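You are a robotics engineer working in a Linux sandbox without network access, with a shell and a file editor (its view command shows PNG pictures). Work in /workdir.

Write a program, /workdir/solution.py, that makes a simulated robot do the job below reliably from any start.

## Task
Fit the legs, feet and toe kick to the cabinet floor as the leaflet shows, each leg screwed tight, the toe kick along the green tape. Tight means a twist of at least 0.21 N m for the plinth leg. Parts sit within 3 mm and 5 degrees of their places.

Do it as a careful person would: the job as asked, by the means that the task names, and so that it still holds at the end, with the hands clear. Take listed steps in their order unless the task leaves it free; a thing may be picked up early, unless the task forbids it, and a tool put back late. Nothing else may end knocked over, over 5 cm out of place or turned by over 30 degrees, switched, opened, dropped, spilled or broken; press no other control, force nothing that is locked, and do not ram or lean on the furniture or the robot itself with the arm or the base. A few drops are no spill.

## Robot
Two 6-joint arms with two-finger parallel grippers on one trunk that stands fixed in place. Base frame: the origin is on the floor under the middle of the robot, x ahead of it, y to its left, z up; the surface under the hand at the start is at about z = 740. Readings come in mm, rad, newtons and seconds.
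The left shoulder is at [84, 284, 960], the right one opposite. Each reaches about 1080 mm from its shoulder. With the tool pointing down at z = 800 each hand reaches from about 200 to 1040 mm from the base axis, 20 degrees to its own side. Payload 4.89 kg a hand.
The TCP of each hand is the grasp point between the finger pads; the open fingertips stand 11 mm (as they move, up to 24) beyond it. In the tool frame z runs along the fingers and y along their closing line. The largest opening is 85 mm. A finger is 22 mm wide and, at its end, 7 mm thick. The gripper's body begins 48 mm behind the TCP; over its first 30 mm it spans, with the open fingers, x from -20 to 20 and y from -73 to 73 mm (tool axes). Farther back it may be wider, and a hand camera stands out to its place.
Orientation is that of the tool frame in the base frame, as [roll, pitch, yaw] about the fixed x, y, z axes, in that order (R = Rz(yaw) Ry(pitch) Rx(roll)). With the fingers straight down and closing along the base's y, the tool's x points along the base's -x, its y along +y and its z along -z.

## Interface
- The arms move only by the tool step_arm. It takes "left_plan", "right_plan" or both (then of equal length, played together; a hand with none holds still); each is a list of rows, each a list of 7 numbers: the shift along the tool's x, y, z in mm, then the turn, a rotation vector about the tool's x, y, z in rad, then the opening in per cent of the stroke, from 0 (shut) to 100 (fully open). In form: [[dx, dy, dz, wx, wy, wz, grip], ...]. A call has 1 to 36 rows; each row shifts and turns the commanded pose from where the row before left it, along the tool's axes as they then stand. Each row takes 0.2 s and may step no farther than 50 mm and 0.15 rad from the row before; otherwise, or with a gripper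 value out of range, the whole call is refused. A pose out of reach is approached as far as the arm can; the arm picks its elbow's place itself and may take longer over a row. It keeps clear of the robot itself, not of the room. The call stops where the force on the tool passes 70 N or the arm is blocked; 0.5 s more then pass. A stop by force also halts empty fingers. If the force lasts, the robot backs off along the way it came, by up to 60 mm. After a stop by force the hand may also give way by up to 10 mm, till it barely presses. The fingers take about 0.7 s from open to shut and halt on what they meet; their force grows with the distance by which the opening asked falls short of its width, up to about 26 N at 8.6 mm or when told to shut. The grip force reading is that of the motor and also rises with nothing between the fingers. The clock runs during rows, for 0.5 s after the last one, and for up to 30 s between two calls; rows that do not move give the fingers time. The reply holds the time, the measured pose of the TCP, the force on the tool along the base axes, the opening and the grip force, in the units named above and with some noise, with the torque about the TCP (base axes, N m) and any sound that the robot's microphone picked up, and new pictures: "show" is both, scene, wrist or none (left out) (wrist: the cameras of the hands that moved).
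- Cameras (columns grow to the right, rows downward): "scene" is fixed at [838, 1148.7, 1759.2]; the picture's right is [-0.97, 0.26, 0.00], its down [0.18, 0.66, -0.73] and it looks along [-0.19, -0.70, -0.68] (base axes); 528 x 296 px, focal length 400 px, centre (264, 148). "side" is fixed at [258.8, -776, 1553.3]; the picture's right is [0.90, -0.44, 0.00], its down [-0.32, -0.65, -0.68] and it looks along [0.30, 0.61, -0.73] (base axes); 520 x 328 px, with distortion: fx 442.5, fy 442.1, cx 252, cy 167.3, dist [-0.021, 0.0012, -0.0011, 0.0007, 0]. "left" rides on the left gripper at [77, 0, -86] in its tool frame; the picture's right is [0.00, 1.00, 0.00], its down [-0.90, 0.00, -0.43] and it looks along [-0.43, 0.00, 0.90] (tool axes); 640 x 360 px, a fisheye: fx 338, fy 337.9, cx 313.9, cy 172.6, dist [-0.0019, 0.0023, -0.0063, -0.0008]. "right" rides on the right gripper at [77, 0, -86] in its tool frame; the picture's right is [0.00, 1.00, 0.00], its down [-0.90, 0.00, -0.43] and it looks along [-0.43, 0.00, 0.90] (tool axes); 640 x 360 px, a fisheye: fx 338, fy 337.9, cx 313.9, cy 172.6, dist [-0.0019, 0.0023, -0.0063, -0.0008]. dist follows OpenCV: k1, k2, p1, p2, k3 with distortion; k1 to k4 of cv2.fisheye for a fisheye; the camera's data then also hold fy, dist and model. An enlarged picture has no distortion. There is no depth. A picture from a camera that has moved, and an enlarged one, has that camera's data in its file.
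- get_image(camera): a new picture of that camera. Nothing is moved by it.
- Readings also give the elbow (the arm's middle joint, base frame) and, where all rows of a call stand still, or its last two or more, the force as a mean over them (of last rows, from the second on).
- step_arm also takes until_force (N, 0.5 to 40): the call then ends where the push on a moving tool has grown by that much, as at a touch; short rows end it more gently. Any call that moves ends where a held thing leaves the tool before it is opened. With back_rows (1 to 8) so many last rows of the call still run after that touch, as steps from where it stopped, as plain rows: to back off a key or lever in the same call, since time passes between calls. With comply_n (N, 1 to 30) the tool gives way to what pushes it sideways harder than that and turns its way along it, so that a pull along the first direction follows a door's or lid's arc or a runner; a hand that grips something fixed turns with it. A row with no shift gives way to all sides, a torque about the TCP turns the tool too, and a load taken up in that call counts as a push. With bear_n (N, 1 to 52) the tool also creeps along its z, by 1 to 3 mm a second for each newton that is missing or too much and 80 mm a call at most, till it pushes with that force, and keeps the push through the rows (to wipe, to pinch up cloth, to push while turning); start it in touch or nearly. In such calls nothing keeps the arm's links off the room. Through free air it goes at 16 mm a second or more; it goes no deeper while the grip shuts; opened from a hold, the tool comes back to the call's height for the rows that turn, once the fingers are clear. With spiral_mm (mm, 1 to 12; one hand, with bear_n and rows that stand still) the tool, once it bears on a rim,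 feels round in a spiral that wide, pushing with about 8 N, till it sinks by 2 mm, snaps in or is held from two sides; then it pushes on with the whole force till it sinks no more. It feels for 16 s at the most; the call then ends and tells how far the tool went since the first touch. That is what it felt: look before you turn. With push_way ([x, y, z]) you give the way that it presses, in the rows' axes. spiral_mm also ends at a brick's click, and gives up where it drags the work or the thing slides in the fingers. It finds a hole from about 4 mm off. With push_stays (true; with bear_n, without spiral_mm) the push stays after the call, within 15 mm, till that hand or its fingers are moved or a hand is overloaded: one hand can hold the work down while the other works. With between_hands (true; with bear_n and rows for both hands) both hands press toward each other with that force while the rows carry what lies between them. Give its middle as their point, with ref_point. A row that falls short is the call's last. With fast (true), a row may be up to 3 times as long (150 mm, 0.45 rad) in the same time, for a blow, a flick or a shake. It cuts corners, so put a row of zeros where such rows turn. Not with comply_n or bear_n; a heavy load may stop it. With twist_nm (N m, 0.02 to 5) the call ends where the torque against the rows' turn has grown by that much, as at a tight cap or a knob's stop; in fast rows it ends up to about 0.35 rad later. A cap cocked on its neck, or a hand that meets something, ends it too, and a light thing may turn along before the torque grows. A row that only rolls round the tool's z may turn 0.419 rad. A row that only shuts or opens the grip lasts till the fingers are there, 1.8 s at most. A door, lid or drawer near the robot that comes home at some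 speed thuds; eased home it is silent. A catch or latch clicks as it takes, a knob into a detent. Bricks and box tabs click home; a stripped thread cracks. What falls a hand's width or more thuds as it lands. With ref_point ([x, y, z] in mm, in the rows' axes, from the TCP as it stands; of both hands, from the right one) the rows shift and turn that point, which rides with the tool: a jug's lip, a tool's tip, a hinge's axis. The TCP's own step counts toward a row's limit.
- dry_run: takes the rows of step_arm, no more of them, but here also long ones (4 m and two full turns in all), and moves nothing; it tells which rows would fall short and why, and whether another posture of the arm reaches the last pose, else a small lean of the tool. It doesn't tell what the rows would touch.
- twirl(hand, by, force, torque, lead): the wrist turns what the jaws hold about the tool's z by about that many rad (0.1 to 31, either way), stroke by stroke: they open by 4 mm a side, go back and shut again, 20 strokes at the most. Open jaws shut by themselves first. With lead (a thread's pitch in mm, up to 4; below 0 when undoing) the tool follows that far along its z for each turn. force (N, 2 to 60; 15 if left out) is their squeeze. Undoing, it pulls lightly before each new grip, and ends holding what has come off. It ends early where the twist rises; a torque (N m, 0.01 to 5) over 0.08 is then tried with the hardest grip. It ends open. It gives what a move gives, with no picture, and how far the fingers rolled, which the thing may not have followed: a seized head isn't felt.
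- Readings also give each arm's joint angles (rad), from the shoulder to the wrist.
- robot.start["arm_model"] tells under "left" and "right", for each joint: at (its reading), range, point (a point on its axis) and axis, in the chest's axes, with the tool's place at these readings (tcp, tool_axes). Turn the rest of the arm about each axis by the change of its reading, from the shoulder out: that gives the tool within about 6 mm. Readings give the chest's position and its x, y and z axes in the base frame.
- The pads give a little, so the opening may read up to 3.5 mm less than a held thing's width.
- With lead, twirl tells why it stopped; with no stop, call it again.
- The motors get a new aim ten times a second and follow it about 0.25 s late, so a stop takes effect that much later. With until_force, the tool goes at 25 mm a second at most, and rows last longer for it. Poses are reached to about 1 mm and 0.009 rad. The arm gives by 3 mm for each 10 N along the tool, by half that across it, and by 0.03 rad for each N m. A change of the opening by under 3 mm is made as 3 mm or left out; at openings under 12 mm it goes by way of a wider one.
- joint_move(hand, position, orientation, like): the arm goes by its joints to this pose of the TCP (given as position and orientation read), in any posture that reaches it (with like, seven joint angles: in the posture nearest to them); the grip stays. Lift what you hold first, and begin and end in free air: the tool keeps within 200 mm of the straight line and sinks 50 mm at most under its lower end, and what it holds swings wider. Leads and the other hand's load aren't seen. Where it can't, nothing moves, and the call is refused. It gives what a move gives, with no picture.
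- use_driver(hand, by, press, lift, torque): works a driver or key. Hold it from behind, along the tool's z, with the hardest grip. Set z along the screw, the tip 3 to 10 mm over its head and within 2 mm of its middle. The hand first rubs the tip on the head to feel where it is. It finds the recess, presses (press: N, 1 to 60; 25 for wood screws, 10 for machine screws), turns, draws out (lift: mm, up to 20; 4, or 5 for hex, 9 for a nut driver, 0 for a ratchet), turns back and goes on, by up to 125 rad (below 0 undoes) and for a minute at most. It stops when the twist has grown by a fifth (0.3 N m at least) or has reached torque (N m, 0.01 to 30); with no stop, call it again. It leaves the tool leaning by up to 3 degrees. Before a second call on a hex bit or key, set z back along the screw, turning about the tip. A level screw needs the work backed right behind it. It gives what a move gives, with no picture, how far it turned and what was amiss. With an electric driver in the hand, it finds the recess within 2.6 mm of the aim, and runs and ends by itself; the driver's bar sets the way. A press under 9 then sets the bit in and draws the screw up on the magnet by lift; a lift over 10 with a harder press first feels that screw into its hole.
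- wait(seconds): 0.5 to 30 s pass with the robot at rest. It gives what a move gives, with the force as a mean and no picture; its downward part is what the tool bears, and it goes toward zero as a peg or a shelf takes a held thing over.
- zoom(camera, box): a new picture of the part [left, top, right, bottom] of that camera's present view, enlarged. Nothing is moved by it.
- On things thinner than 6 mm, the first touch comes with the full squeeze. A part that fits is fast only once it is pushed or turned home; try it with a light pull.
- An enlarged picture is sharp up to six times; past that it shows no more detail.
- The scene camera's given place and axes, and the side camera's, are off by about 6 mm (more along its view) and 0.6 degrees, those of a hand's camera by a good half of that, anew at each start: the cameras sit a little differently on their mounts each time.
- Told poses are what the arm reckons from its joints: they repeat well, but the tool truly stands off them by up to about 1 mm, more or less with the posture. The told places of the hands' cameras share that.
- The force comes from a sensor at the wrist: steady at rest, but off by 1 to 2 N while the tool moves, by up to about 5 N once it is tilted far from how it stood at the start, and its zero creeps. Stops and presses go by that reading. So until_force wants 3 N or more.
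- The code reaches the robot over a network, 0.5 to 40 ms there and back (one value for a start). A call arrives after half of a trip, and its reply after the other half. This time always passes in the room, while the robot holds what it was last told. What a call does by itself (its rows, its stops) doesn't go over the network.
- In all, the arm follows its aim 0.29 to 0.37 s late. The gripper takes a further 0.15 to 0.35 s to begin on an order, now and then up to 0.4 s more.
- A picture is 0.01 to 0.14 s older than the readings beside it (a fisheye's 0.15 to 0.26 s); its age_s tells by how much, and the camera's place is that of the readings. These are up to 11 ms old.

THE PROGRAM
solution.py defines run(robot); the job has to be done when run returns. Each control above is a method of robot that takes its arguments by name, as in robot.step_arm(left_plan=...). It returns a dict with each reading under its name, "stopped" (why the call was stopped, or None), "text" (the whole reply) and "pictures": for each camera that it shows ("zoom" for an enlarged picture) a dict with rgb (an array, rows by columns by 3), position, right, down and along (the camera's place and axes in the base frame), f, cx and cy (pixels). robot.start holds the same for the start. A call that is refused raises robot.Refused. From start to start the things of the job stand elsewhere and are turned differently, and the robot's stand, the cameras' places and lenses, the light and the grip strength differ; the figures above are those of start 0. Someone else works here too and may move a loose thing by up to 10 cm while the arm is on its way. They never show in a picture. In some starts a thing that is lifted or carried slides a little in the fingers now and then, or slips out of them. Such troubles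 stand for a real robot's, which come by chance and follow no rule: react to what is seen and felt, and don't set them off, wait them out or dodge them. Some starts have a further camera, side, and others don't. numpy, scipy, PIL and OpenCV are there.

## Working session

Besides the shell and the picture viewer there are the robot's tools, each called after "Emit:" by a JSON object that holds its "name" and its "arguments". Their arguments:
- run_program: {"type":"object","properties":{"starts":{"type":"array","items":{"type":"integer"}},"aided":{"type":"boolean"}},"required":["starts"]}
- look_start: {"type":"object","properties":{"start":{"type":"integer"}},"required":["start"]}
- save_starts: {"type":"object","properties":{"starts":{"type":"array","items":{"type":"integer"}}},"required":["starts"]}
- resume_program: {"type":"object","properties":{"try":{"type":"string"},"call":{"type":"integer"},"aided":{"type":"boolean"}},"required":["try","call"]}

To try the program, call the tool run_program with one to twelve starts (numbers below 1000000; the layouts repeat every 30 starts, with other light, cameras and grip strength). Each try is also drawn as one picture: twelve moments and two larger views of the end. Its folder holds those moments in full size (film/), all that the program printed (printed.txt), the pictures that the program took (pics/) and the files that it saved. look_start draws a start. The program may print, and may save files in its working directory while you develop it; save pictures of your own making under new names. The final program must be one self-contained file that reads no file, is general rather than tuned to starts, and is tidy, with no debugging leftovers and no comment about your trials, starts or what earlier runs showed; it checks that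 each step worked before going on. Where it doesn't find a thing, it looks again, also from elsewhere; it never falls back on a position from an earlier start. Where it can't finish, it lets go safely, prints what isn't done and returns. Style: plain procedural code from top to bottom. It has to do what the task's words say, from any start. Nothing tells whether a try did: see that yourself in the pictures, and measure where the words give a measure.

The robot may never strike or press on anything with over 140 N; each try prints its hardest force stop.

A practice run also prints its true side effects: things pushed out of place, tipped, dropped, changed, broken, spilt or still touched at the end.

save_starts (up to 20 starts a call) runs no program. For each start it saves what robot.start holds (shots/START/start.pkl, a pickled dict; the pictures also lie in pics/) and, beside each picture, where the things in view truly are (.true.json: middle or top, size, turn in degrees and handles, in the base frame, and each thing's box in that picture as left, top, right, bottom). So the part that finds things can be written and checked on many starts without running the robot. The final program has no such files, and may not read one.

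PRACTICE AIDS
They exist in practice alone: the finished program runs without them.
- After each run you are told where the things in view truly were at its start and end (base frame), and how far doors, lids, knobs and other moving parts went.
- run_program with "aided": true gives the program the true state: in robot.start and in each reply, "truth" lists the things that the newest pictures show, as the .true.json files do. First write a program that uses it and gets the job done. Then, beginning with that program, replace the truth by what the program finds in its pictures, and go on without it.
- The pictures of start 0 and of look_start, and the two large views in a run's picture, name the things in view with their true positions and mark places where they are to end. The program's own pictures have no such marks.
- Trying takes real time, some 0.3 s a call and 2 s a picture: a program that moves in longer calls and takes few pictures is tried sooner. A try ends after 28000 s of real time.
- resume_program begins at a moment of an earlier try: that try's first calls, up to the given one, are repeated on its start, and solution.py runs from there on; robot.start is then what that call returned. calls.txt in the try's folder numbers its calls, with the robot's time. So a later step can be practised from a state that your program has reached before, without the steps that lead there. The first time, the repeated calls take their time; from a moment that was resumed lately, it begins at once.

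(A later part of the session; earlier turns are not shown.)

View /workdir/tmp/m.png

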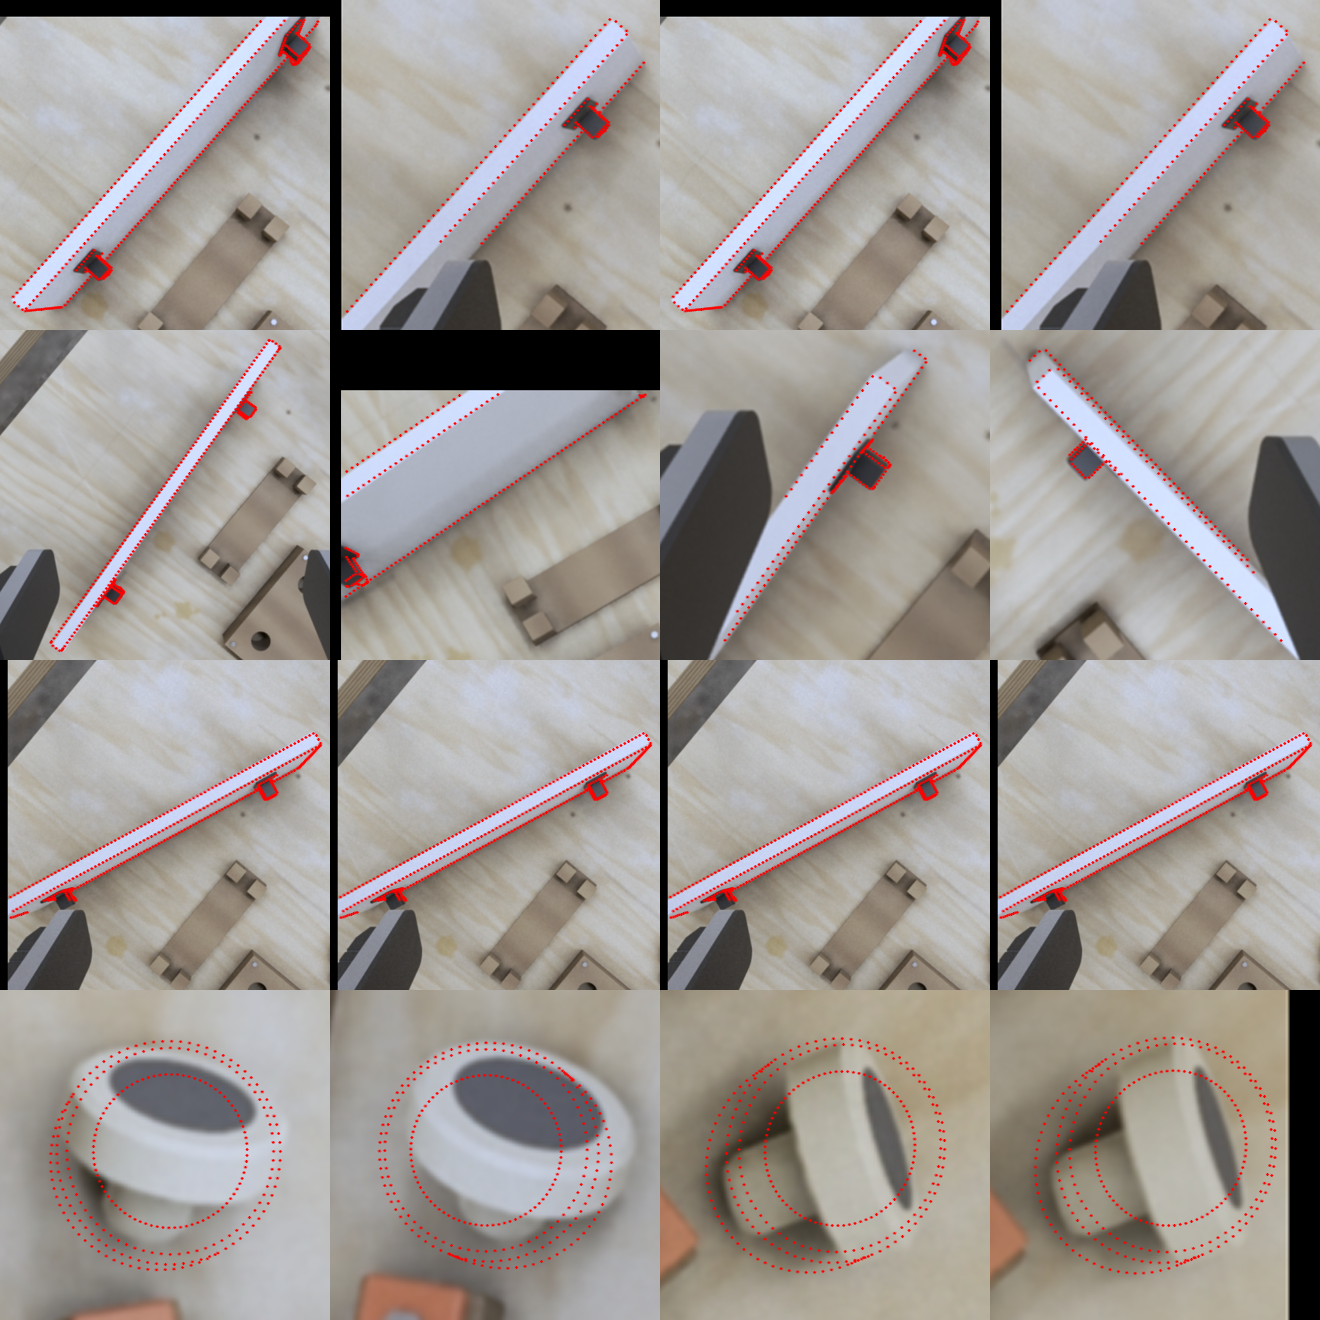

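```bash
cd /workdir && ls && ls dev tmp | head -120 && wc -l dev/*.py && cat t.sh && cat dev/a_head.py dev/b_kin.py
```

```text
dev
pics
runs
shots
solution.py
start0
t.sh
tmp
dev:
a_head.py
b_kin.py
c_shapes.py
collect.py
d_parts.py
dbg.py
e_vision.py
f_search.py
g_move.py
h_stock.py
i_plan.py
mont.py
shapefit.py
sv.py
x0.py
xp.py

tmp:
cal.pkl
d1.py
k.py
m.png
m2.png
m3.png
mount0_left.pkl
mount0_right.pkl
mount14.pkl
o1
o2
prep.py
scene0.png
scene1.png
sf.py
side0.png
side1.png
things0.pkl
things1.pkl
things10.pkl
things11.pkl
things12.pkl
things13.pkl
things14.pkl
things15.pkl
things16.pkl
things17.pkl
things18.pkl
things19.pkl
things2.pkl
things20.pkl
things21.pkl
things22.pkl
things23.pkl
things24.pkl
things25.pkl
things26.pkl
things27.pkl
things28.pkl
things29.pkl
things3.pkl
things4.pkl
things5.pkl
things6.pkl
things7.pkl
things8.pkl
things9.pkl
tr.py
   72 dev/a_head.py
   85 dev/b_kin.py
  132 dev/c_shapes.py
   17 dev/collect.py
   60 dev/d_parts.py
   38 dev/dbg.py
  147 dev/e_vision.py
  132 dev/f_search.py
  207 dev/g_move.py
  109 dev/h_stock.py
  106 dev/i_plan.py
   13 dev/mont.py
   21 dev/shapefit.py
   14 dev/sv.py
   54 dev/x0.py
   28 dev/xp.py
 1235 total
#!/bin/bash
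# runs the python on stdin after the library
cd /workdir; f=$(mktemp tmp/t_XXXX.py); cat dev/[a-z]_*.py dev/dbg.py - > $f; python3 $f "$@"; rm $f
"""Fits sockets, legs, hangers, toe kick and feet to the cabinet floor, in the leaflet's order.

Lengths are in mm, angles in rad, and a pose is a 4 x 4 matrix in the base frame.
"""
import functools
import itertools
import math

import cv2
import numpy as np
from scipy.spatial.transform import Rotation

DEG = math.pi / 180
TABLE = 740.0
HANDS = ('left', 'right')

now = {}      # the newest readings
arms = {}     # for each hand: link lengths, the opening asked for, what it holds, its calibration
things = []   # all that has been found on the table


class Trouble(Exception):
    """A step has not worked."""


def every(kind):
    return [thing for thing in things if thing['kind'] == kind]


def all_but(left_out):
    return [thing for thing in things if thing is not left_out]


# ---------------------------------------------------------------- poses

def shift(x=0.0, y=0.0, z=0.0):
    pose = np.eye(4)
    pose[:3, 3] = x, y, z
    return pose


def turn(x=0.0, y=0.0, z=0.0):
    pose = np.eye(4)
    pose[:3, :3] = cv2.Rodrigues(np.array([x, y, z], float))[0]
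    return pose


def inverse(pose):
    back = np.eye(4)
    back[:3, :3] = pose[:3, :3].T
    back[:3, 3] = -pose[:3, :3].T @ pose[:3, 3]
    return back


def carry(pose, points):
    return np.asarray(points, float) @ pose[:3, :3].T + pose[:3, 3]


def turn_between(one, other):
    return Rotation.from_matrix(one[:3, :3].T @ other[:3, :3]).as_rotvec()


def norm(vectors):
    return np.sqrt(np.sum(np.square(vectors), axis=-1))


def wrap(angle, period=2 * math.pi):
    return (angle + period / 2) % period - period / 2


DOWN = turn(y=math.pi)


# ---------------------------------------------------------------- the arms

def note(reply):
    now.update(reply)
    return reply


def tool_pose(hand):
    pose = shift(*now[hand + '_position'] + arms[hand]['correction'])
    pose[:3, :3] = Rotation.from_euler('xyz', now[hand + '_orientation']).as_matrix()
    return pose


def learn_arm(hand):
    model = now['arm_model'][hand]
    point, axis = np.array(model['point']), np.array(model['axis'])
    side, along = axis[1], np.array(model['tool_axes'][2])
    wrist = point[6] + along * ((point[5] - point[6]) @ along)
    arms[hand] = dict(
        base=point[0] + now['chest position'], upper=norm(np.cross(point[3] - point[1], side)),
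        fore=norm(np.cross(point[4] - point[3], side)), knuckle=norm(np.cross(wrist - point[4], side)),
        tool=(model['tcp'] - wrist) @ along, offset=(wrist - point[0]) @ side,
        fore_offset=(point[4] - point[0]) @ side, limits=np.array(model['range'])[[0, 1, 3, 4, 5, 6]],
        opening=85.0, load=None, mount=np.eye(4), correction=np.zeros(3))


def solve_arm(hand, pose, spare=0.1):
    """Joint angles and the places of wrist, wrist joint, forearm's end and elbow; None if out of reach."""
    arm = arms[hand]
    along = pose[:3, 2]
    wrist = pose[:3, 3] - arm['tool'] * along
    dx, dy = wrist[:2] - arm['base'][:2]
    if math.hypot(dx, dy) < 120 + 900 * spare:
        return None
    swing = math.atan2(dy, dx) - math.asin(arm['offset'] / math.hypot(dx, dy))
    out = np.array([math.cos(swing), math.sin(swing), 0])
    side = np.array([-out[1], out[0], 0])
    up = np.array([0, 0, 1.0])
    pitch = math.atan2(-along @ out, -along[2])
    lean = math.asin(min(max(along @ side, -1), 1))
    link = out * math.cos(pitch) - up * math.sin(pitch)
    roll = math.atan2(pose[:3, 1] @ -link, pose[:3, 0] @ -link)
    joint = wrist - arm['knuckle'] * link
    far, high = (joint - arm['base']) @ out, joint[2] - arm['base'][2]
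    upper, fore = arm['upper'], arm['fore']
    cosine = (far ** 2 + high ** 2 - upper ** 2 - fore ** 2) / (2 * upper * fore)
    bend = math.acos(min(max(cosine, -1), 1))
    shoulder = math.atan2(far, high) - math.atan2(fore * math.sin(bend), upper + fore * math.cos(bend))
    angles = np.array([swing, shoulder, bend, shoulder + bend - pitch, math.pi / 2 + lean, roll])
    room = np.minimum(angles - arm['limits'][:, 0], arm['limits'][:, 1] - angles).min()
    if spare > 0 and (room < spare or bend < 3.5 * spare or abs(lean) > 1.3 - spare):
        return None
    elbow = arm['base'] + upper * (out * math.sin(shoulder) + up * math.cos(shoulder)) + side * arm['fore_offset']
    return angles, np.array([wrist, joint, joint + side * (arm['fore_offset'] - arm['offset']), elbow])


def way(hand, start, end, step=45.0, turn_step=0.13):
    """Poses along a straight line; the tool turns the way round that the wrist's joints allow."""
    first, last = solve_arm(hand, start, 0)[0], solve_arm(hand, end, 0)[0]

    def between(part):
        swing, shoulder, bend, nod, lean, roll = first + (last - first) * part
        pose = turn(z=swing) @ turn(y=shoulder + bend - nod) @ turn(x=lean - math.pi / 2) @ turn(z=roll) @ DOWN
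        pose[:3, 3] = start[:3, 3] + (end[:3, 3] - start[:3, 3]) * part
        return pose

    turning = 8 * max(norm(turn_between(between(k / 8), between((k + 1) / 8))) for k in range(8))
    count = max(1, math.ceil(norm(end[:3, 3] - start[:3, 3]) / step), math.ceil(turning / turn_step))
    return [between((k + 1) / count) for k in range(count)]


def follow(robot, hand, poses, **options):
    """Runs through the poses; the reply tells if the arm was stopped."""
    for first in range(0, len(poses), 36):
        rows, before = [], tool_pose(hand)
        for pose in poses[first:first + 36]:
            step = [*(inverse(before) @ pose)[:3, 3], *turn_between(before, pose), arms[hand]['opening'] / 0.85]
            rows.append([round(float(value), 5) for value in step])
            before = pose
        reply = note(robot.step_arm(**{hand + '_plan': rows}, **options))
        if reply['stopped']:
            break
    return reply
```

```bash
cd /workdir && cat dev/c_shapes.py dev/d_parts.py
```

```text
# ---------------------------------------------------------------- shapes

def line(start, end, pitch=2.0):
    """A straight edge as rows of a point and the edge's direction there."""
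    start, length = np.array(start, float), norm(np.subtract(end, start))
    along = (end - start) / length
    return np.array([[*(start + along * far), *along] for far in np.arange(1.5, length - 1, pitch)]).reshape(-1, 6)


def circle(x, y, z, radius, pitch=2.0):
    angle = np.linspace(0, 2 * math.pi, max(12, int(2 * math.pi * radius / pitch)), endpoint=False)
    cos, sin = np.cos(angle), np.sin(angle)
    return np.stack([x + radius * cos, y + radius * sin, z + 0 * cos, -sin, cos, 0 * cos], 1)


def block(x, y, half_x, half_y, bottom, top, pitch=2.0):
    middle, half = np.array([x, y, (bottom + top) / 2]), np.array([half_x, half_y, (top - bottom) / 2])
    signs = np.array(list(itertools.product((-1, 1), repeat=3)))
    edges = [line(middle + half * sign, middle + half * (sign + 2 * axis), pitch)
             for sign in signs for axis in np.eye(3) if sign @ axis < 0 and half @ axis > 3]
    return dict(middle=middle, half=half, edges=np.vstack(edges), hull=middle + half * signs, walls=[])


def rack(half_x, half_y, top, hole_x, hole_y, radius):
    """A block with four holes."""
    solid = block(0, 0, half_x, half_y, 0, top, 4)
    rims = [circle(x, y, top, radius, 3.5) for x in (-hole_x, hole_x) for y in (-hole_y, hole_y)]
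    return dict(solid, edges=np.vstack([solid['edges'], *rims]), holes=(hole_x, hole_y, radius))


def lathe(x, y, profile, smooth=()):
    """An upright turned body from its convex (radius, height) profile, anticlockwise; smooth corners show no edge."""
    corner = np.array(profile, float)
    side = np.roll(corner, -1, 0) - corner
    real = (corner[:, 0] > 0) | (side[:, 0] != 0)
    normal = side[real, ::-1] * (1, -1) / norm(side[real])[:, None]
    return dict(middle=np.array([x, y, 0.0]), normal=normal, level=(normal * corner[real]).sum(1),
                edges=np.vstack([circle(x, y, z, r) for k, (r, z) in enumerate(profile) if r > 0 and k not in smooth]),
                hull=np.vstack([circle(x, y, z, r, 8)[:, :3] for r, z in profile if r > 0]),
                walls=[(r, z, z + dz) for (r, z), (dr, dz) in zip(corner, side) if dr == 0 and dz > 0])


def easel(columns, rows, lean, depth):
    """A leaning card with the lines between its panels, and the room behind it."""
    up = np.array([math.cos(lean), 0, math.sin(lean)])
    wide, high = np.array([0, columns[-1], 0]), up * rows[-1]
    edges = [line(up * rows[0] + (0, y, 0), up * rows[-2] + (0, y, 0), 8) for y in columns]
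    edges += [line(up * row - wide, up * row + wide, 6) for row in rows]
    hull = [corner + side for corner in (0 * up, high, (depth, 0, 0)) for side in (-wide, wide)]
    return dict(block(depth / 2, 0, depth / 2, wide[1], 0, high[2]), edges=np.vstack(edges), hull=np.array(hull),
                slope=np.array([-up[2], 0, up[0]]))


def shape(solids, marks=()):
    hull = np.vstack([solid['hull'] for solid in solids])
    return dict(solids=solids, edges=np.vstack([solid['edges'] for solid in solids] + list(marks)), hull=hull,
                middle=(hull.max(0) + hull.min(0)) / 2, half=(hull.max(0) - hull.min(0)) / 2)


def distance(kind, points):
    """From points in the shape's own frame to its surface, below 0 inside."""
    nearest = np.full(points.shape[:-1], 1e4)
    for solid in SHAPES[kind]['solids']:
        x, y, z = (points[..., k] - solid['middle'][k] for k in range(3))
        if 'half' in solid:
            x, y, z = abs(x) - solid['half'][0], abs(y) - solid['half'][1], abs(z) - solid['half'][2]
            far = np.sqrt(np.maximum(x, 0) ** 2 + np.maximum(y, 0) ** 2 + np.maximum(z, 0) ** 2)
            far += np.minimum(np.maximum(np.maximum(x, y), z), 0)
        else:
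            far = (np.stack([np.sqrt(x * x + y * y), z], -1) @ solid['normal'].T - solid['level']).max(-1)
        if 'holes' in solid:
            far = np.maximum(far, solid['holes'][2] - norm(abs(points[..., :2]) - solid['holes'][:2]))
        if 'slope' in solid:
            far = np.maximum(far, points @ solid['slope'])
        nearest = np.minimum(nearest, far)
    return nearest


def gap(points, radii, others, most=30.0):
    """The least room between some balls and the given things."""
    radii = np.broadcast_to(radii, len(points))
    for thing in others:
        local, form = carry(inverse(thing['pose']), points), SHAPES[thing['kind']]
        near = (abs(local - form['middle']) - form['half']).max(1) - radii < most
        if near.any():
            most = min(most, (distance(thing['kind'], local[near]) - radii[near]).min())
    return most


def middle(kind, pose):
    return carry(pose, SHAPES[kind]['middle'])


def corners(kind, pose):
    return carry(pose, SHAPES[kind]['hull'])


@functools.lru_cache(None)
def core(kind):
    """Points spread through the body of a shape."""
    form = SHAPES[kind]
    points = form['middle'] + form['half'] * np.random.default_rng(0).uniform(-1, 1, (4000, 3))
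    return points[distance(kind, points) < -0.8][:200]


def resting(kind, attitude):
    """The pose in which a thing so turned rests on the plane z = 0, with its middle over the origin."""
    return shift(*-middle(kind, attitude)[:2], -corners(kind, attitude)[:, 2].min()) @ attitude


def visible_edges(kind, camera, hidden=None):
    """The edges and outlines that are seen from a point in the shape's own frame."""
    edges = [SHAPES[kind]['edges']]
    for solid in SHAPES[kind]['solids']:
        x, y, _ = solid['middle']
        away, toward = math.hypot(camera[0] - x, camera[1] - y), math.atan2(camera[1] - y, camera[0] - x)
        for (radius, low, high), side in itertools.product(solid['walls'], (-1, 1)):
            if away > radius:
                angle = toward + side * math.acos(radius / away)
                spot = x + radius * math.cos(angle), y + radius * math.sin(angle)
                edges.append(line((*spot, low), (*spot, high), 1.5))
    edges = np.vstack(edges)
    rays = (camera - edges[:, :3]) / norm(camera - edges[:, :3])[:, None]
    seen = (distance(kind, edges[:, :3] + 0.6 * rays) > -0.02) & (abs((rays * edges[:, 3:]).sum(1)) < 0.96)
    edges, rays = edges[seen], rays[seen]
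    sight = edges[:, None, :3] + rays[:, None] * (np.arange(1, 22) ** 1.45 + 0.5)[:, None]
    seen = distance(kind, sight).min(1) > -0.05
    for other, pose in hidden or ():
        seen &= distance(other, carry(pose, sight)).min(1) > -0.5
    return edges[seen]


# ---------------------------------------------------------------- the kit

FLOOR_TOP = 18.0
STUDS = [(x, y) for x in (62.6, -61.4) for y in (-125, 125)]   # the tape runs along the floor's +x edge
SIDES = list(itertools.product((-1, 1), repeat=2))

SHAPES = dict(
    floor=shape([block(0, 0, 124.5, 180, 0, 18, 4), block(0, 186, 13, 18, 0, 24, 12), block(0, -186, 13, 18, 0, 24, 12)]
                + [lathe(x, y + dy, [(0, 18), (3.5, 18), (3.5, 30), (1.8, 34), (0, 34)])
                   for x, y in STUDS for dy in (-28, 28)]
                + [lathe(x, y, [(0, 18), (4, 18), (4, 29), (2.8, 31), (0, 31)]) for x, y in STUDS],
                [line((101, -180, 18), (101, 180, 18), 4)]),
    leg_rack=shape([rack(67.5, 79.5, 14, 37.5, 47.5, 17.2)]),
    foot_rack=shape([rack(72.5, 72.5, 26, 42.5, 42.5, 11)]),
    stand=shape([block(0, 0, 80.5, 24, 0, 4, 3)] + [block(70.5 * x, 15.7 * y, 8.3, 8.3, 4, 21.5, 3) for x, y in SIDES]),
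    leaflet=shape([easel((-210, -200.5, -100.5, 0, 100.5, 200.5, 210), (6, 144.5, 275.5, 308), 60 * DEG, 197)]),
    wall=shape([block(200, 0, 200, 900, 0, 900, 12)]),
    socket=shape([block(0, 0, 35.9, 22.9, 0, 5),
                  lathe(0, 0, [(16.6, 5), (21.3, 5), (21.3, 27), (18.7, 27), (16.6, 24.5)])],
                 [circle(x, 0, 5, r) for x, r in ((-28, 4.3), (0, 5), (28, 4.3))]),
    leg=shape([lathe(0, 0, [(4.2, 0), (14.7, 0), (16, 1.3), (16, 63), (4.2, 63)], (3, 4)),
               lathe(0, 0, [(10.5, 62), (16, 62), (16, 86), (12.4, 86), (10.5, 84)], (0, 1))]),
    hanger=shape([lathe(0, 0, [(16.6, 3), (19, 0), (21.3, 0), (21.3, 16), (16.6, 16)]),
                  lathe(34, 0, [(4.7, 0), (9.3, 0), (9.3, 16), (7.7, 16), (4.7, 12.5)]), block(23, 0, 3, 5, 0, 15)]),
    foot=shape([lathe(0, 0, [(0, 0), (8.4, 0), (9.9, 2), (9.9, 21), (0, 21)]),
                lathe(0, 0, [(0, 21), (25, 21), (25, 32), (23, 34), (0, 34)])], [circle(0, 0, 34, 17.1, 1.3)]),
    board=shape([block(0, 0, 6.4, 180, 0, 100, 4)]
                + [solid for y in (-125, 125) for solid in (
                    block(-7.5, y, 1.5, 12, 43, 74, 3), block(-15.5, y, 9, 6.8, 43.5, 53.5),
                    lathe(-19.5, y, [(0, 27.5), (1.5, 27.5), (4, 33), (4, 43.5), (0, 43.5)]))]))

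# The ways in which a thing comes to rest: its attitude, and the turn about the vertical after which it looks the same.
UPRIGHT, OVERTURNED = np.eye(4), turn(x=math.pi)
RESTS = dict(
    leg_rack=[(UPRIGHT, 180)], foot_rack=[(UPRIGHT, 90)], stand=[(UPRIGHT, 180)],
    leaflet=[(turn(z=-45 * DEG), 90)], board=[(UPRIGHT, 180)],
    socket=[(UPRIGHT, 180), (turn(x=94 * DEG), 360), (OVERTURNED, 180)],
    leg=[(UPRIGHT, 1), (turn(y=90 * DEG), 180)],
    hanger=[(UPRIGHT, 360), (turn(x=90 * DEG) @ turn(z=-20.7 * DEG), 360)],
    foot=[(UPRIGHT, 1), (turn(y=52 * DEG), 360), (OVERTURNED, 1)])


# Half turns that leave a thing's outline nearly as it is.
FLIPS = dict(leg=shift(z=86) @ OVERTURNED, hanger=shift(z=16) @ OVERTURNED, board=turn(z=math.pi))

# How many there are of each, with its least and greatest brightness and redness against the table's.
KIT = dict(leg_rack=(1, 0.4, 1, 1.04, 1.4), foot_rack=(1, 0.4, 1, 1.04, 1.4), leaflet=(1, 0.6, 1.4, 0.8, 1.04),
           board=(1, 0.7, 1.5, 0.8, 1.04), socket=(4, 0.35, 0.8, 0.8, 1.05), hanger=(2, 0.3, 1, 1.2, 3),
           leg=(4, 0.1, 0.52, 0.8, 1.1), foot=(4, 0.45, 1.4, 0.8, 1.06), stand=(1, 0.3, 1, 0.97, 1.4))

# For each part: its width between the pads, the stretch of its wall that they may bear on, the heights at which the
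# tool's axis may cross its own, and how far the fingertips may reach past that point.
HOLDS = dict(socket=(42.6, (6, 27), (19,), (12, 9, 6.5, 5)), leg=(32, (2, 86), (62, 43, 74, 24, 12), (8, 4, 0)),
             hanger=(42.6, (0, 16), (14, 2), (11.5, 9, 7, 5)), board=(12.8, (0, 100), (88,), (18,)),
             foot=(50, (21, 32), (26, 31), (10, 6)))

# For each part, in the leaflet's order: the height of its place over the floor's top, and how deep it slides in.
PLACES = dict(socket=(0, 16), leg=(5, 22), hanger=(27, 64), board=(0, 16), foot=(70, 21))
THREAD = 5.0   # how far a leg sinks as it is screwed on
```

```bash
cd /workdir && cat dev/e_vision.py dev/f_search.py
```

```text
# ---------------------------------------------------------------- pictures

CAMERA = shift(76.8, 0, -86) @ turn(y=-25.47 * DEG) @ turn(z=90 * DEG)


def finger_tip(opening):
    """How far the fingertips stand beyond the TCP."""
    return math.sqrt(57.15 ** 2 - (opening / 2 - 5) ** 2) - 32.8


def develop(picture, hand, tool, opening):
    image = cv2.GaussianBlur(picture['rgb'].astype(np.float32), (0, 0), 0.8)
    image = np.sqrt(image / np.percentile(image[::8, ::8], 75, axis=(0, 1)).clip(1).astype(np.float32))
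    view = dict(image=image, hand=hand, tool=tool, f=picture['f'],
                centre=np.array([picture['cx'], picture['cy']]) - 0.5, free=np.zeros(image.shape[:2], np.uint8))
    view['free'][4:-4, 4:-4] = 1
    inner, tip = opening / 2 - 0.7, finger_tip(opening) + 1
    for side in (-1, 1):
        for half, thick, back, front in ((12, 15, 40, 0), (20, 35, 70, 38)):
            box = itertools.product((-half, half), (side * inner, side * (inner + thick)), (tip - back, tip - front))
            blot(view['free'], view, carry(tool, list(box)))
    return view


def eye(view):
    return view['tool'] @ CAMERA @ arms[view['hand']]['mount']


def project(view, points):
    seen = carry(inverse(eye(view)), points)
    return seen[..., :2] / seen[..., 2:].clip(1) * view['f'] + view['centre']


def unproject(view, pixel, height):
    camera = eye(view)
    ray = camera[:3, :3] @ np.append((pixel - view['centre']) / view['f'], 1)
    return camera[:3, 3] + ray * (height - camera[2, 3]) / ray[2]


def blot(mask, view, points):
    cv2.fillConvexPoly(mask, cv2.convexHull(project(view, points).round().clip(-9999, 9999).astype(np.int32)), 0)


def sample(image, pixels, mode=cv2.INTER_LINEAR):
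    grid = pixels.astype(np.float32).reshape(len(pixels), -1, 2)
    return cv2.remap(image, grid, None, mode).reshape(pixels.shape[:-1] + image.shape[2:])


def outline(view, kind, pose, others=()):
    """The edges that the camera would see of a thing at this pose: points, their pixels and the pixels' normals."""
    sight, size = np.linspace(middle(kind, pose), eye(view)[:3, 3], 20), norm(SHAPES[kind]['half'])
    hidden = [(other['kind'], inverse(other['pose']) @ pose) for other in others if gap(sight, size, [other]) < 0]
    edges = visible_edges(kind, carry(inverse(pose), eye(view)[:3, 3]), hidden)
    points = carry(pose, edges[:, :3])
    pixels = project(view, points)
    along = project(view, points + edges[:, 3:] @ pose[:3, :3].T) - pixels
    seen = in_sight(view, points)
    return points[seen], pixels[seen], along[seen, ::-1] * (1, -1) / norm(along[seen])[:, None]


def in_sight(view, points):
    """Which points lie in the picture and not behind a finger."""
    column, row = project(view, points).round().astype(int).T
    return view['free'][row.clip(0, view['free'].shape[0] - 1), column.clip(0, view['free'].shape[1] - 1)] > 0


def find_edges(view, pixels, normals, reach):
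    """For each pixel, the way along its normal to the likeliest edge, and a weight from 0 to 1."""
    steps = np.arange(-reach - 2, reach + 3)
    grid = pixels[:, None] + steps[:, None] * normals[:, None]
    aside = 1.5 * normals[:, None, ::-1] * (1, -1)
    one, mid, other = (sample(view['image'], grid + k * aside) for k in (-1, 0, 1))
    profile = (one + mid + other) / 3
    across = norm(profile[:, 2:] - profile[:, :-2]) / 2
    along = norm(other - one)[:, 2:-2] / 3
    before, here, after = across[:, :-2], across[:, 1:-1], across[:, 2:]
    worth = (here >= before) * (here > after) * (here > 2 * along) * here ** 2 / (here ** 2 + 0.015 ** 2)
    best = np.arange(len(pixels)), (worth * (1 - 0.6 * abs(steps[2:-2]) / reach)).argmax(1)
    bend = (2 * here - before - after)[best].clip(1e-6)
    return best[1] - reach + ((after - before)[best] / (2 * bend)).clip(-0.5, 0.5), worth[best]


def edge_terms(view, kind, pose, reach, others=()):
    """Edge points, the directions in which the picture pulls them, how far (mm), and their weights."""
    points, pixels, normals = outline(view, kind, pose, others)
    if len(points) == 0:
        return points, points, np.zeros(0), np.zeros(0)
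    camera = eye(view)
    depth = (points - camera[:3, 3]) @ camera[:3, 2]
    scale = view['f'] / depth.mean()
    reach = max(2, round(reach * scale))
    miss, weight = find_edges(view, pixels, normals, reach)
    slant = -((pixels - view['centre']) * normals).sum(1) / view['f']
    pull = np.column_stack([normals, slant]) @ camera[:3, :3].T * (view['f'] / depth / scale)[:, None]
    return points, pull, miss / scale, weight


def levers(points, pull, frame):
    """How the edge points follow small shifts and turns in the given frame."""
    return np.hstack([pull @ frame[:3, :3], np.cross(points - frame[:3, 3], pull) @ frame[:3, :3]])


def robust_step(lever, miss, weight, reach, slack, so_far):
    step = np.zeros(len(slack))
    for width in (reach, reach / 2, reach / 3, reach / 4):
        trust = weight / (1 + ((miss - lever @ step) / width) ** 2) ** 2
        step = np.linalg.solve(lever.T @ (lever * trust[:, None]) + np.diag(slack ** -2.0),
                               lever.T @ (miss * trust) - so_far / slack ** 2)
    return step


def fit(views, kind, pose, slack, reaches=(3, 2, 1, 0.7), axes=np.eye(4), others=()):
    """Moves the pose till its edges lie on the pictures'. Gives it with the share of its edges that were found.

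    slack tells how freely it shifts along (mm) and turns about (degrees) the given axes.
    """
    slack, moved = np.array(slack) * (1, 1, 1, DEG, DEG, DEG), np.zeros(6)
    for reach in reaches:
        terms = [edge_terms(view, kind, pose, reach, others) for view in views]
        points, pull, miss, weight = (np.concatenate(part) for part in zip(*terms))
        if len(points) < 20:
            return pose, 0.0
        frame = axes.copy()
        frame[:3, 3] = middle(kind, pose)
        lever = levers(points, pull, frame)
        step = robust_step(lever, miss, weight, reach, slack, moved)
        pose = frame @ shift(*step[:3]) @ turn(*step[3:]) @ inverse(frame) @ pose
        moved += step
    return pose, float(np.mean(np.minimum(2 * weight, 1) * (abs(miss - lever @ step) < reach)))


def calibrate(hand, views, floor):
    """Finds how the camera sits on the hand, together with the floor's pose, from views around the floor."""
    slack = np.array([3, 3, 4, 0.5 * DEG, 0.5 * DEG, 0.5 * DEG, 20, 20, 0.3, 1e-6, 1e-6, 5 * DEG])
    moved = np.zeros(12)
    for reach in (9, 7, 5, 3, 2, 1.5, 1.5):
        terms = []
        for view in views:
            points, pull, miss, weight = edge_terms(view, 'floor', floor, reach)
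            terms.append((np.hstack([-levers(points, pull, eye(view)), levers(points, pull, floor)]), miss, weight))
        lever, miss, weight = (np.concatenate(part) for part in zip(*terms))
        step = robust_step(lever, miss, weight, reach + 1.5, slack, moved)
        arms[hand]['mount'] = arms[hand]['mount'] @ shift(*step[:3]) @ turn(*step[3:6])
        floor = floor @ shift(*step[6:9]) @ turn(*step[9:])
        moved += step
    return floor, float(np.mean(np.minimum(2 * weight, 1) * (abs(miss) < reach)))


# ---------------------------------------------------------------- finding things in pictures

WORKTOP = (230, -790), (1150, 790)   # the stretch of table that the arms reach
PLAIN = 1.15   # a match that is better than this needs no second look


def edge_field(view, grid):
    """For each pixel, how plainly an edge runs there, as a vector at twice its direction in the table's plane."""
    camera = eye(view)
    scale = view['f'] * -camera[2, 2] / (camera[2, 3] - TABLE)
    image = cv2.GaussianBlur(view['image'], (0, 0), 0.4 * scale)
    across, down = (cv2.Sobel(image, cv2.CV_32F, k, 1 - k, scale=max(1, scale) / 8) for k in (1, 0))
    field = ((down + 1j * across) ** 2).sum(2)
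    free = view['free'].copy()
    for wall in every('wall'):
        beside = carry(inverse(wall['pose']), camera[:3, 3])[1]
        blot(free, view, carry(wall['pose'], list(itertools.product((-15, 60), (beside - 400, beside + 400), (0,)))))
    field = field / (abs(field) + 0.025 ** 2) * np.exp(2j * math.atan2(camera[1, 0], camera[0, 0])) * free
    return cv2.GaussianBlur(np.dstack([field.real, field.imag, free]).astype(np.float32), (0, 0), 0.65 * grid * scale)


def chart(views, low, high, grid=2.5):
    """A map of the pictures' edges over a stretch of the table; its layers, one for each height, are made on demand."""
    views = [view for view in views if eye(view)[2, 2] < -0.8] or views
    return dict(views=views, fields=[edge_field(view, grid) for view in views], low=np.array(low, float), grid=grid,
                size=tuple(int(side / grid) for side in np.subtract(high, low)), layers={})


def rectify(view, image, origin, grid, size, height):
    """The image laid out on a level plane at this height over the table; columns run along x, rows along y."""
    plane = np.array([[grid, 0, origin[0]], [0, grid, origin[1]], [0, 0, TABLE + height], [0, 0, 1]])
    lens = np.array([[view['f'], 0, view['centre'][0], 0], [0, view['f'], view['centre'][1], 0], [0, 0, 1, 0]])
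    return cv2.warpPerspective(image, lens @ inverse(eye(view)) @ plane, size, flags=cv2.INTER_LINEAR | cv2.WARP_INVERSE_MAP)


def layer(area, height):
    if height not in area['layers']:
        total = sum(rectify(view, field, area['low'], area['grid'], area['size'], height)
                    for view, field in zip(area['views'], area['fields']))
        area['layers'][height] = total[..., :2] / np.maximum(total[..., 2:], 1.5)
    return area['layers'][height]


def likeness(area, kind, pose):
    """How well the thing's edges match the map, for each place of its middle."""
    camera = np.array([0, 0, 450.0])
    edges = visible_edges(kind, carry(inverse(pose), camera))
    points, along = carry(pose, edges[:, :3]), edges[:, 3:] @ pose[:3, :3].T
    heights = np.round(points[:, 2] / 4).astype(int)
    along = along - (camera - points) * (along[:, 2] / (camera - points)[:, 2])[:, None]
    double = 2 * np.arctan2(along[:, 1], along[:, 0])
    cells = np.round(points[:, :2] / area['grid']).astype(int)
    reach, total, count = abs(cells).max(), 0, 0
    for height in np.unique(heights):
        here = heights == height
        if here.mean() > 0.06:
            stamp = np.zeros((2 * reach + 1, 2 * reach + 1, 2), np.float32)
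            np.add.at(stamp, (cells[here, 1] + reach, cells[here, 0] + reach),
                      np.stack([np.cos(double[here]), np.sin(double[here])], 1))
            wide = cv2.copyMakeBorder(layer(area, 4 * height), *[reach] * 4, cv2.BORDER_CONSTANT)
            total, count = total + cv2.matchTemplate(wide, stamp, cv2.TM_CCORR), count + here.sum()
    return total / count


def guesses(area, kind, heights):
    """The likeliest poses on the map for each way in which the thing can rest, the best first."""
    found = []
    step = min(15, 1.3 * area['grid'] / SHAPES[kind]['half'].max() / DEG * 2)
    for (attitude, period), height in itertools.product(RESTS[kind], heights):
        poses = [shift(z=height) @ turn(z=yaw * DEG) @ resting(kind, attitude) for yaw in np.arange(0, period, step)]
        best, which = np.zeros(area['size'][::-1], np.float32), np.zeros(area['size'][::-1], int)
        for number, pose in enumerate(poses):
            score = likeness(area, kind, pose)
            which[score > best] = number
            best = np.maximum(best, score)
        for row, column in np.argwhere((best == cv2.dilate(best, np.ones((9, 9)))) & (best > 0.12)):
            place = area['low'] + area['grid'] * np.array([column, row])
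            found.append((best[row, column], shift(*place, TABLE) @ poses[which[row, column]]))
    return sorted(found, key=lambda guess: -guess[0])


def best_views(views, kind, pose, count=4):
    points = carry(pose, core(kind)[:40])
    worth = [in_sight(view, points).mean() - norm(eye(view)[:2, 3] - points.mean(0)[:2]) / 2000 for view in views]
    return [views[k] for k in np.argsort(worth)[::-1][:count] if worth[k] > min(0.2, max(worth) - 0.01)]


def colour(views, kind, pose):
    """Brightness and redness of what the pictures show there, against the table's."""
    points = carry(pose, core(kind))
    red, green, _ = np.vstack([sample(view['image'], project(view, points))[in_sight(view, points)]
                               for view in views] + [np.ones(3)]).T.clip(0.05) ** 2
    return np.median(green), np.median(red / green)


def has_colour(views, kind, pose):
    bright, red = colour(views, kind, pose)
    return KIT[kind][1] < bright < KIT[kind][2] and KIT[kind][3] < red < KIT[kind][4]


def overlaps(kind, pose, others):
    for other in others:
        apart, between = norm(middle(kind, pose) - middle(other['kind'], other['pose'])), inverse(other['pose']) @ pose
        if apart < norm(SHAPES[kind]['half']) + norm(SHAPES[other['kind']]['half']):
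            inside = (distance(other['kind'], carry(between, core(kind))),
                      distance(kind, carry(inverse(between), core(other['kind']))))
            if apart < 15 or max(np.mean(depth < 0) for depth in inside) > 0.08:
                return True
    return False


def best_fit(views, kind, starts, *settings, **options):
    return max((fit(views, kind, start, *settings, **options) for start in starts), key=lambda fitted: fitted[1])


def candidates(area, kind, others, count, heights=(0,)):
    """Poses at which the pictures may show such a thing, with how plainly they do, the best first."""
    found = []
    for score, pose in guesses(area, kind, heights)[:400]:
        taken = [dict(kind=kind, pose=plain) for worth, plain in found if worth > PLAIN]
        if overlaps(kind, pose, others + taken) or not has_colour(views := best_views(area['views'], kind, pose), kind, pose):
            continue
        starts = [pose @ shift(y=y) for y in dict(leaflet=range(-45, 46, 15), board=(-12, 0, 12)).get(kind, (0,))]
        starts += [start @ FLIPS[kind] for start in starts if kind == 'board']
        slack = (5, 5, 1, 4, 4, 8) if kind == 'foot' else (5, 5, 1 if kind == 'board' else 0.01, 0.01, 0.01, 8)
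        pose, share = best_fit(views, kind, starts, slack, (3 * area['grid'], 4, 2, 1.2), others=others)
        found.append((share + score, pose))
        if len(found) >= count:
            break
    return sorted(found, key=lambda candidate: -candidate[0])
```

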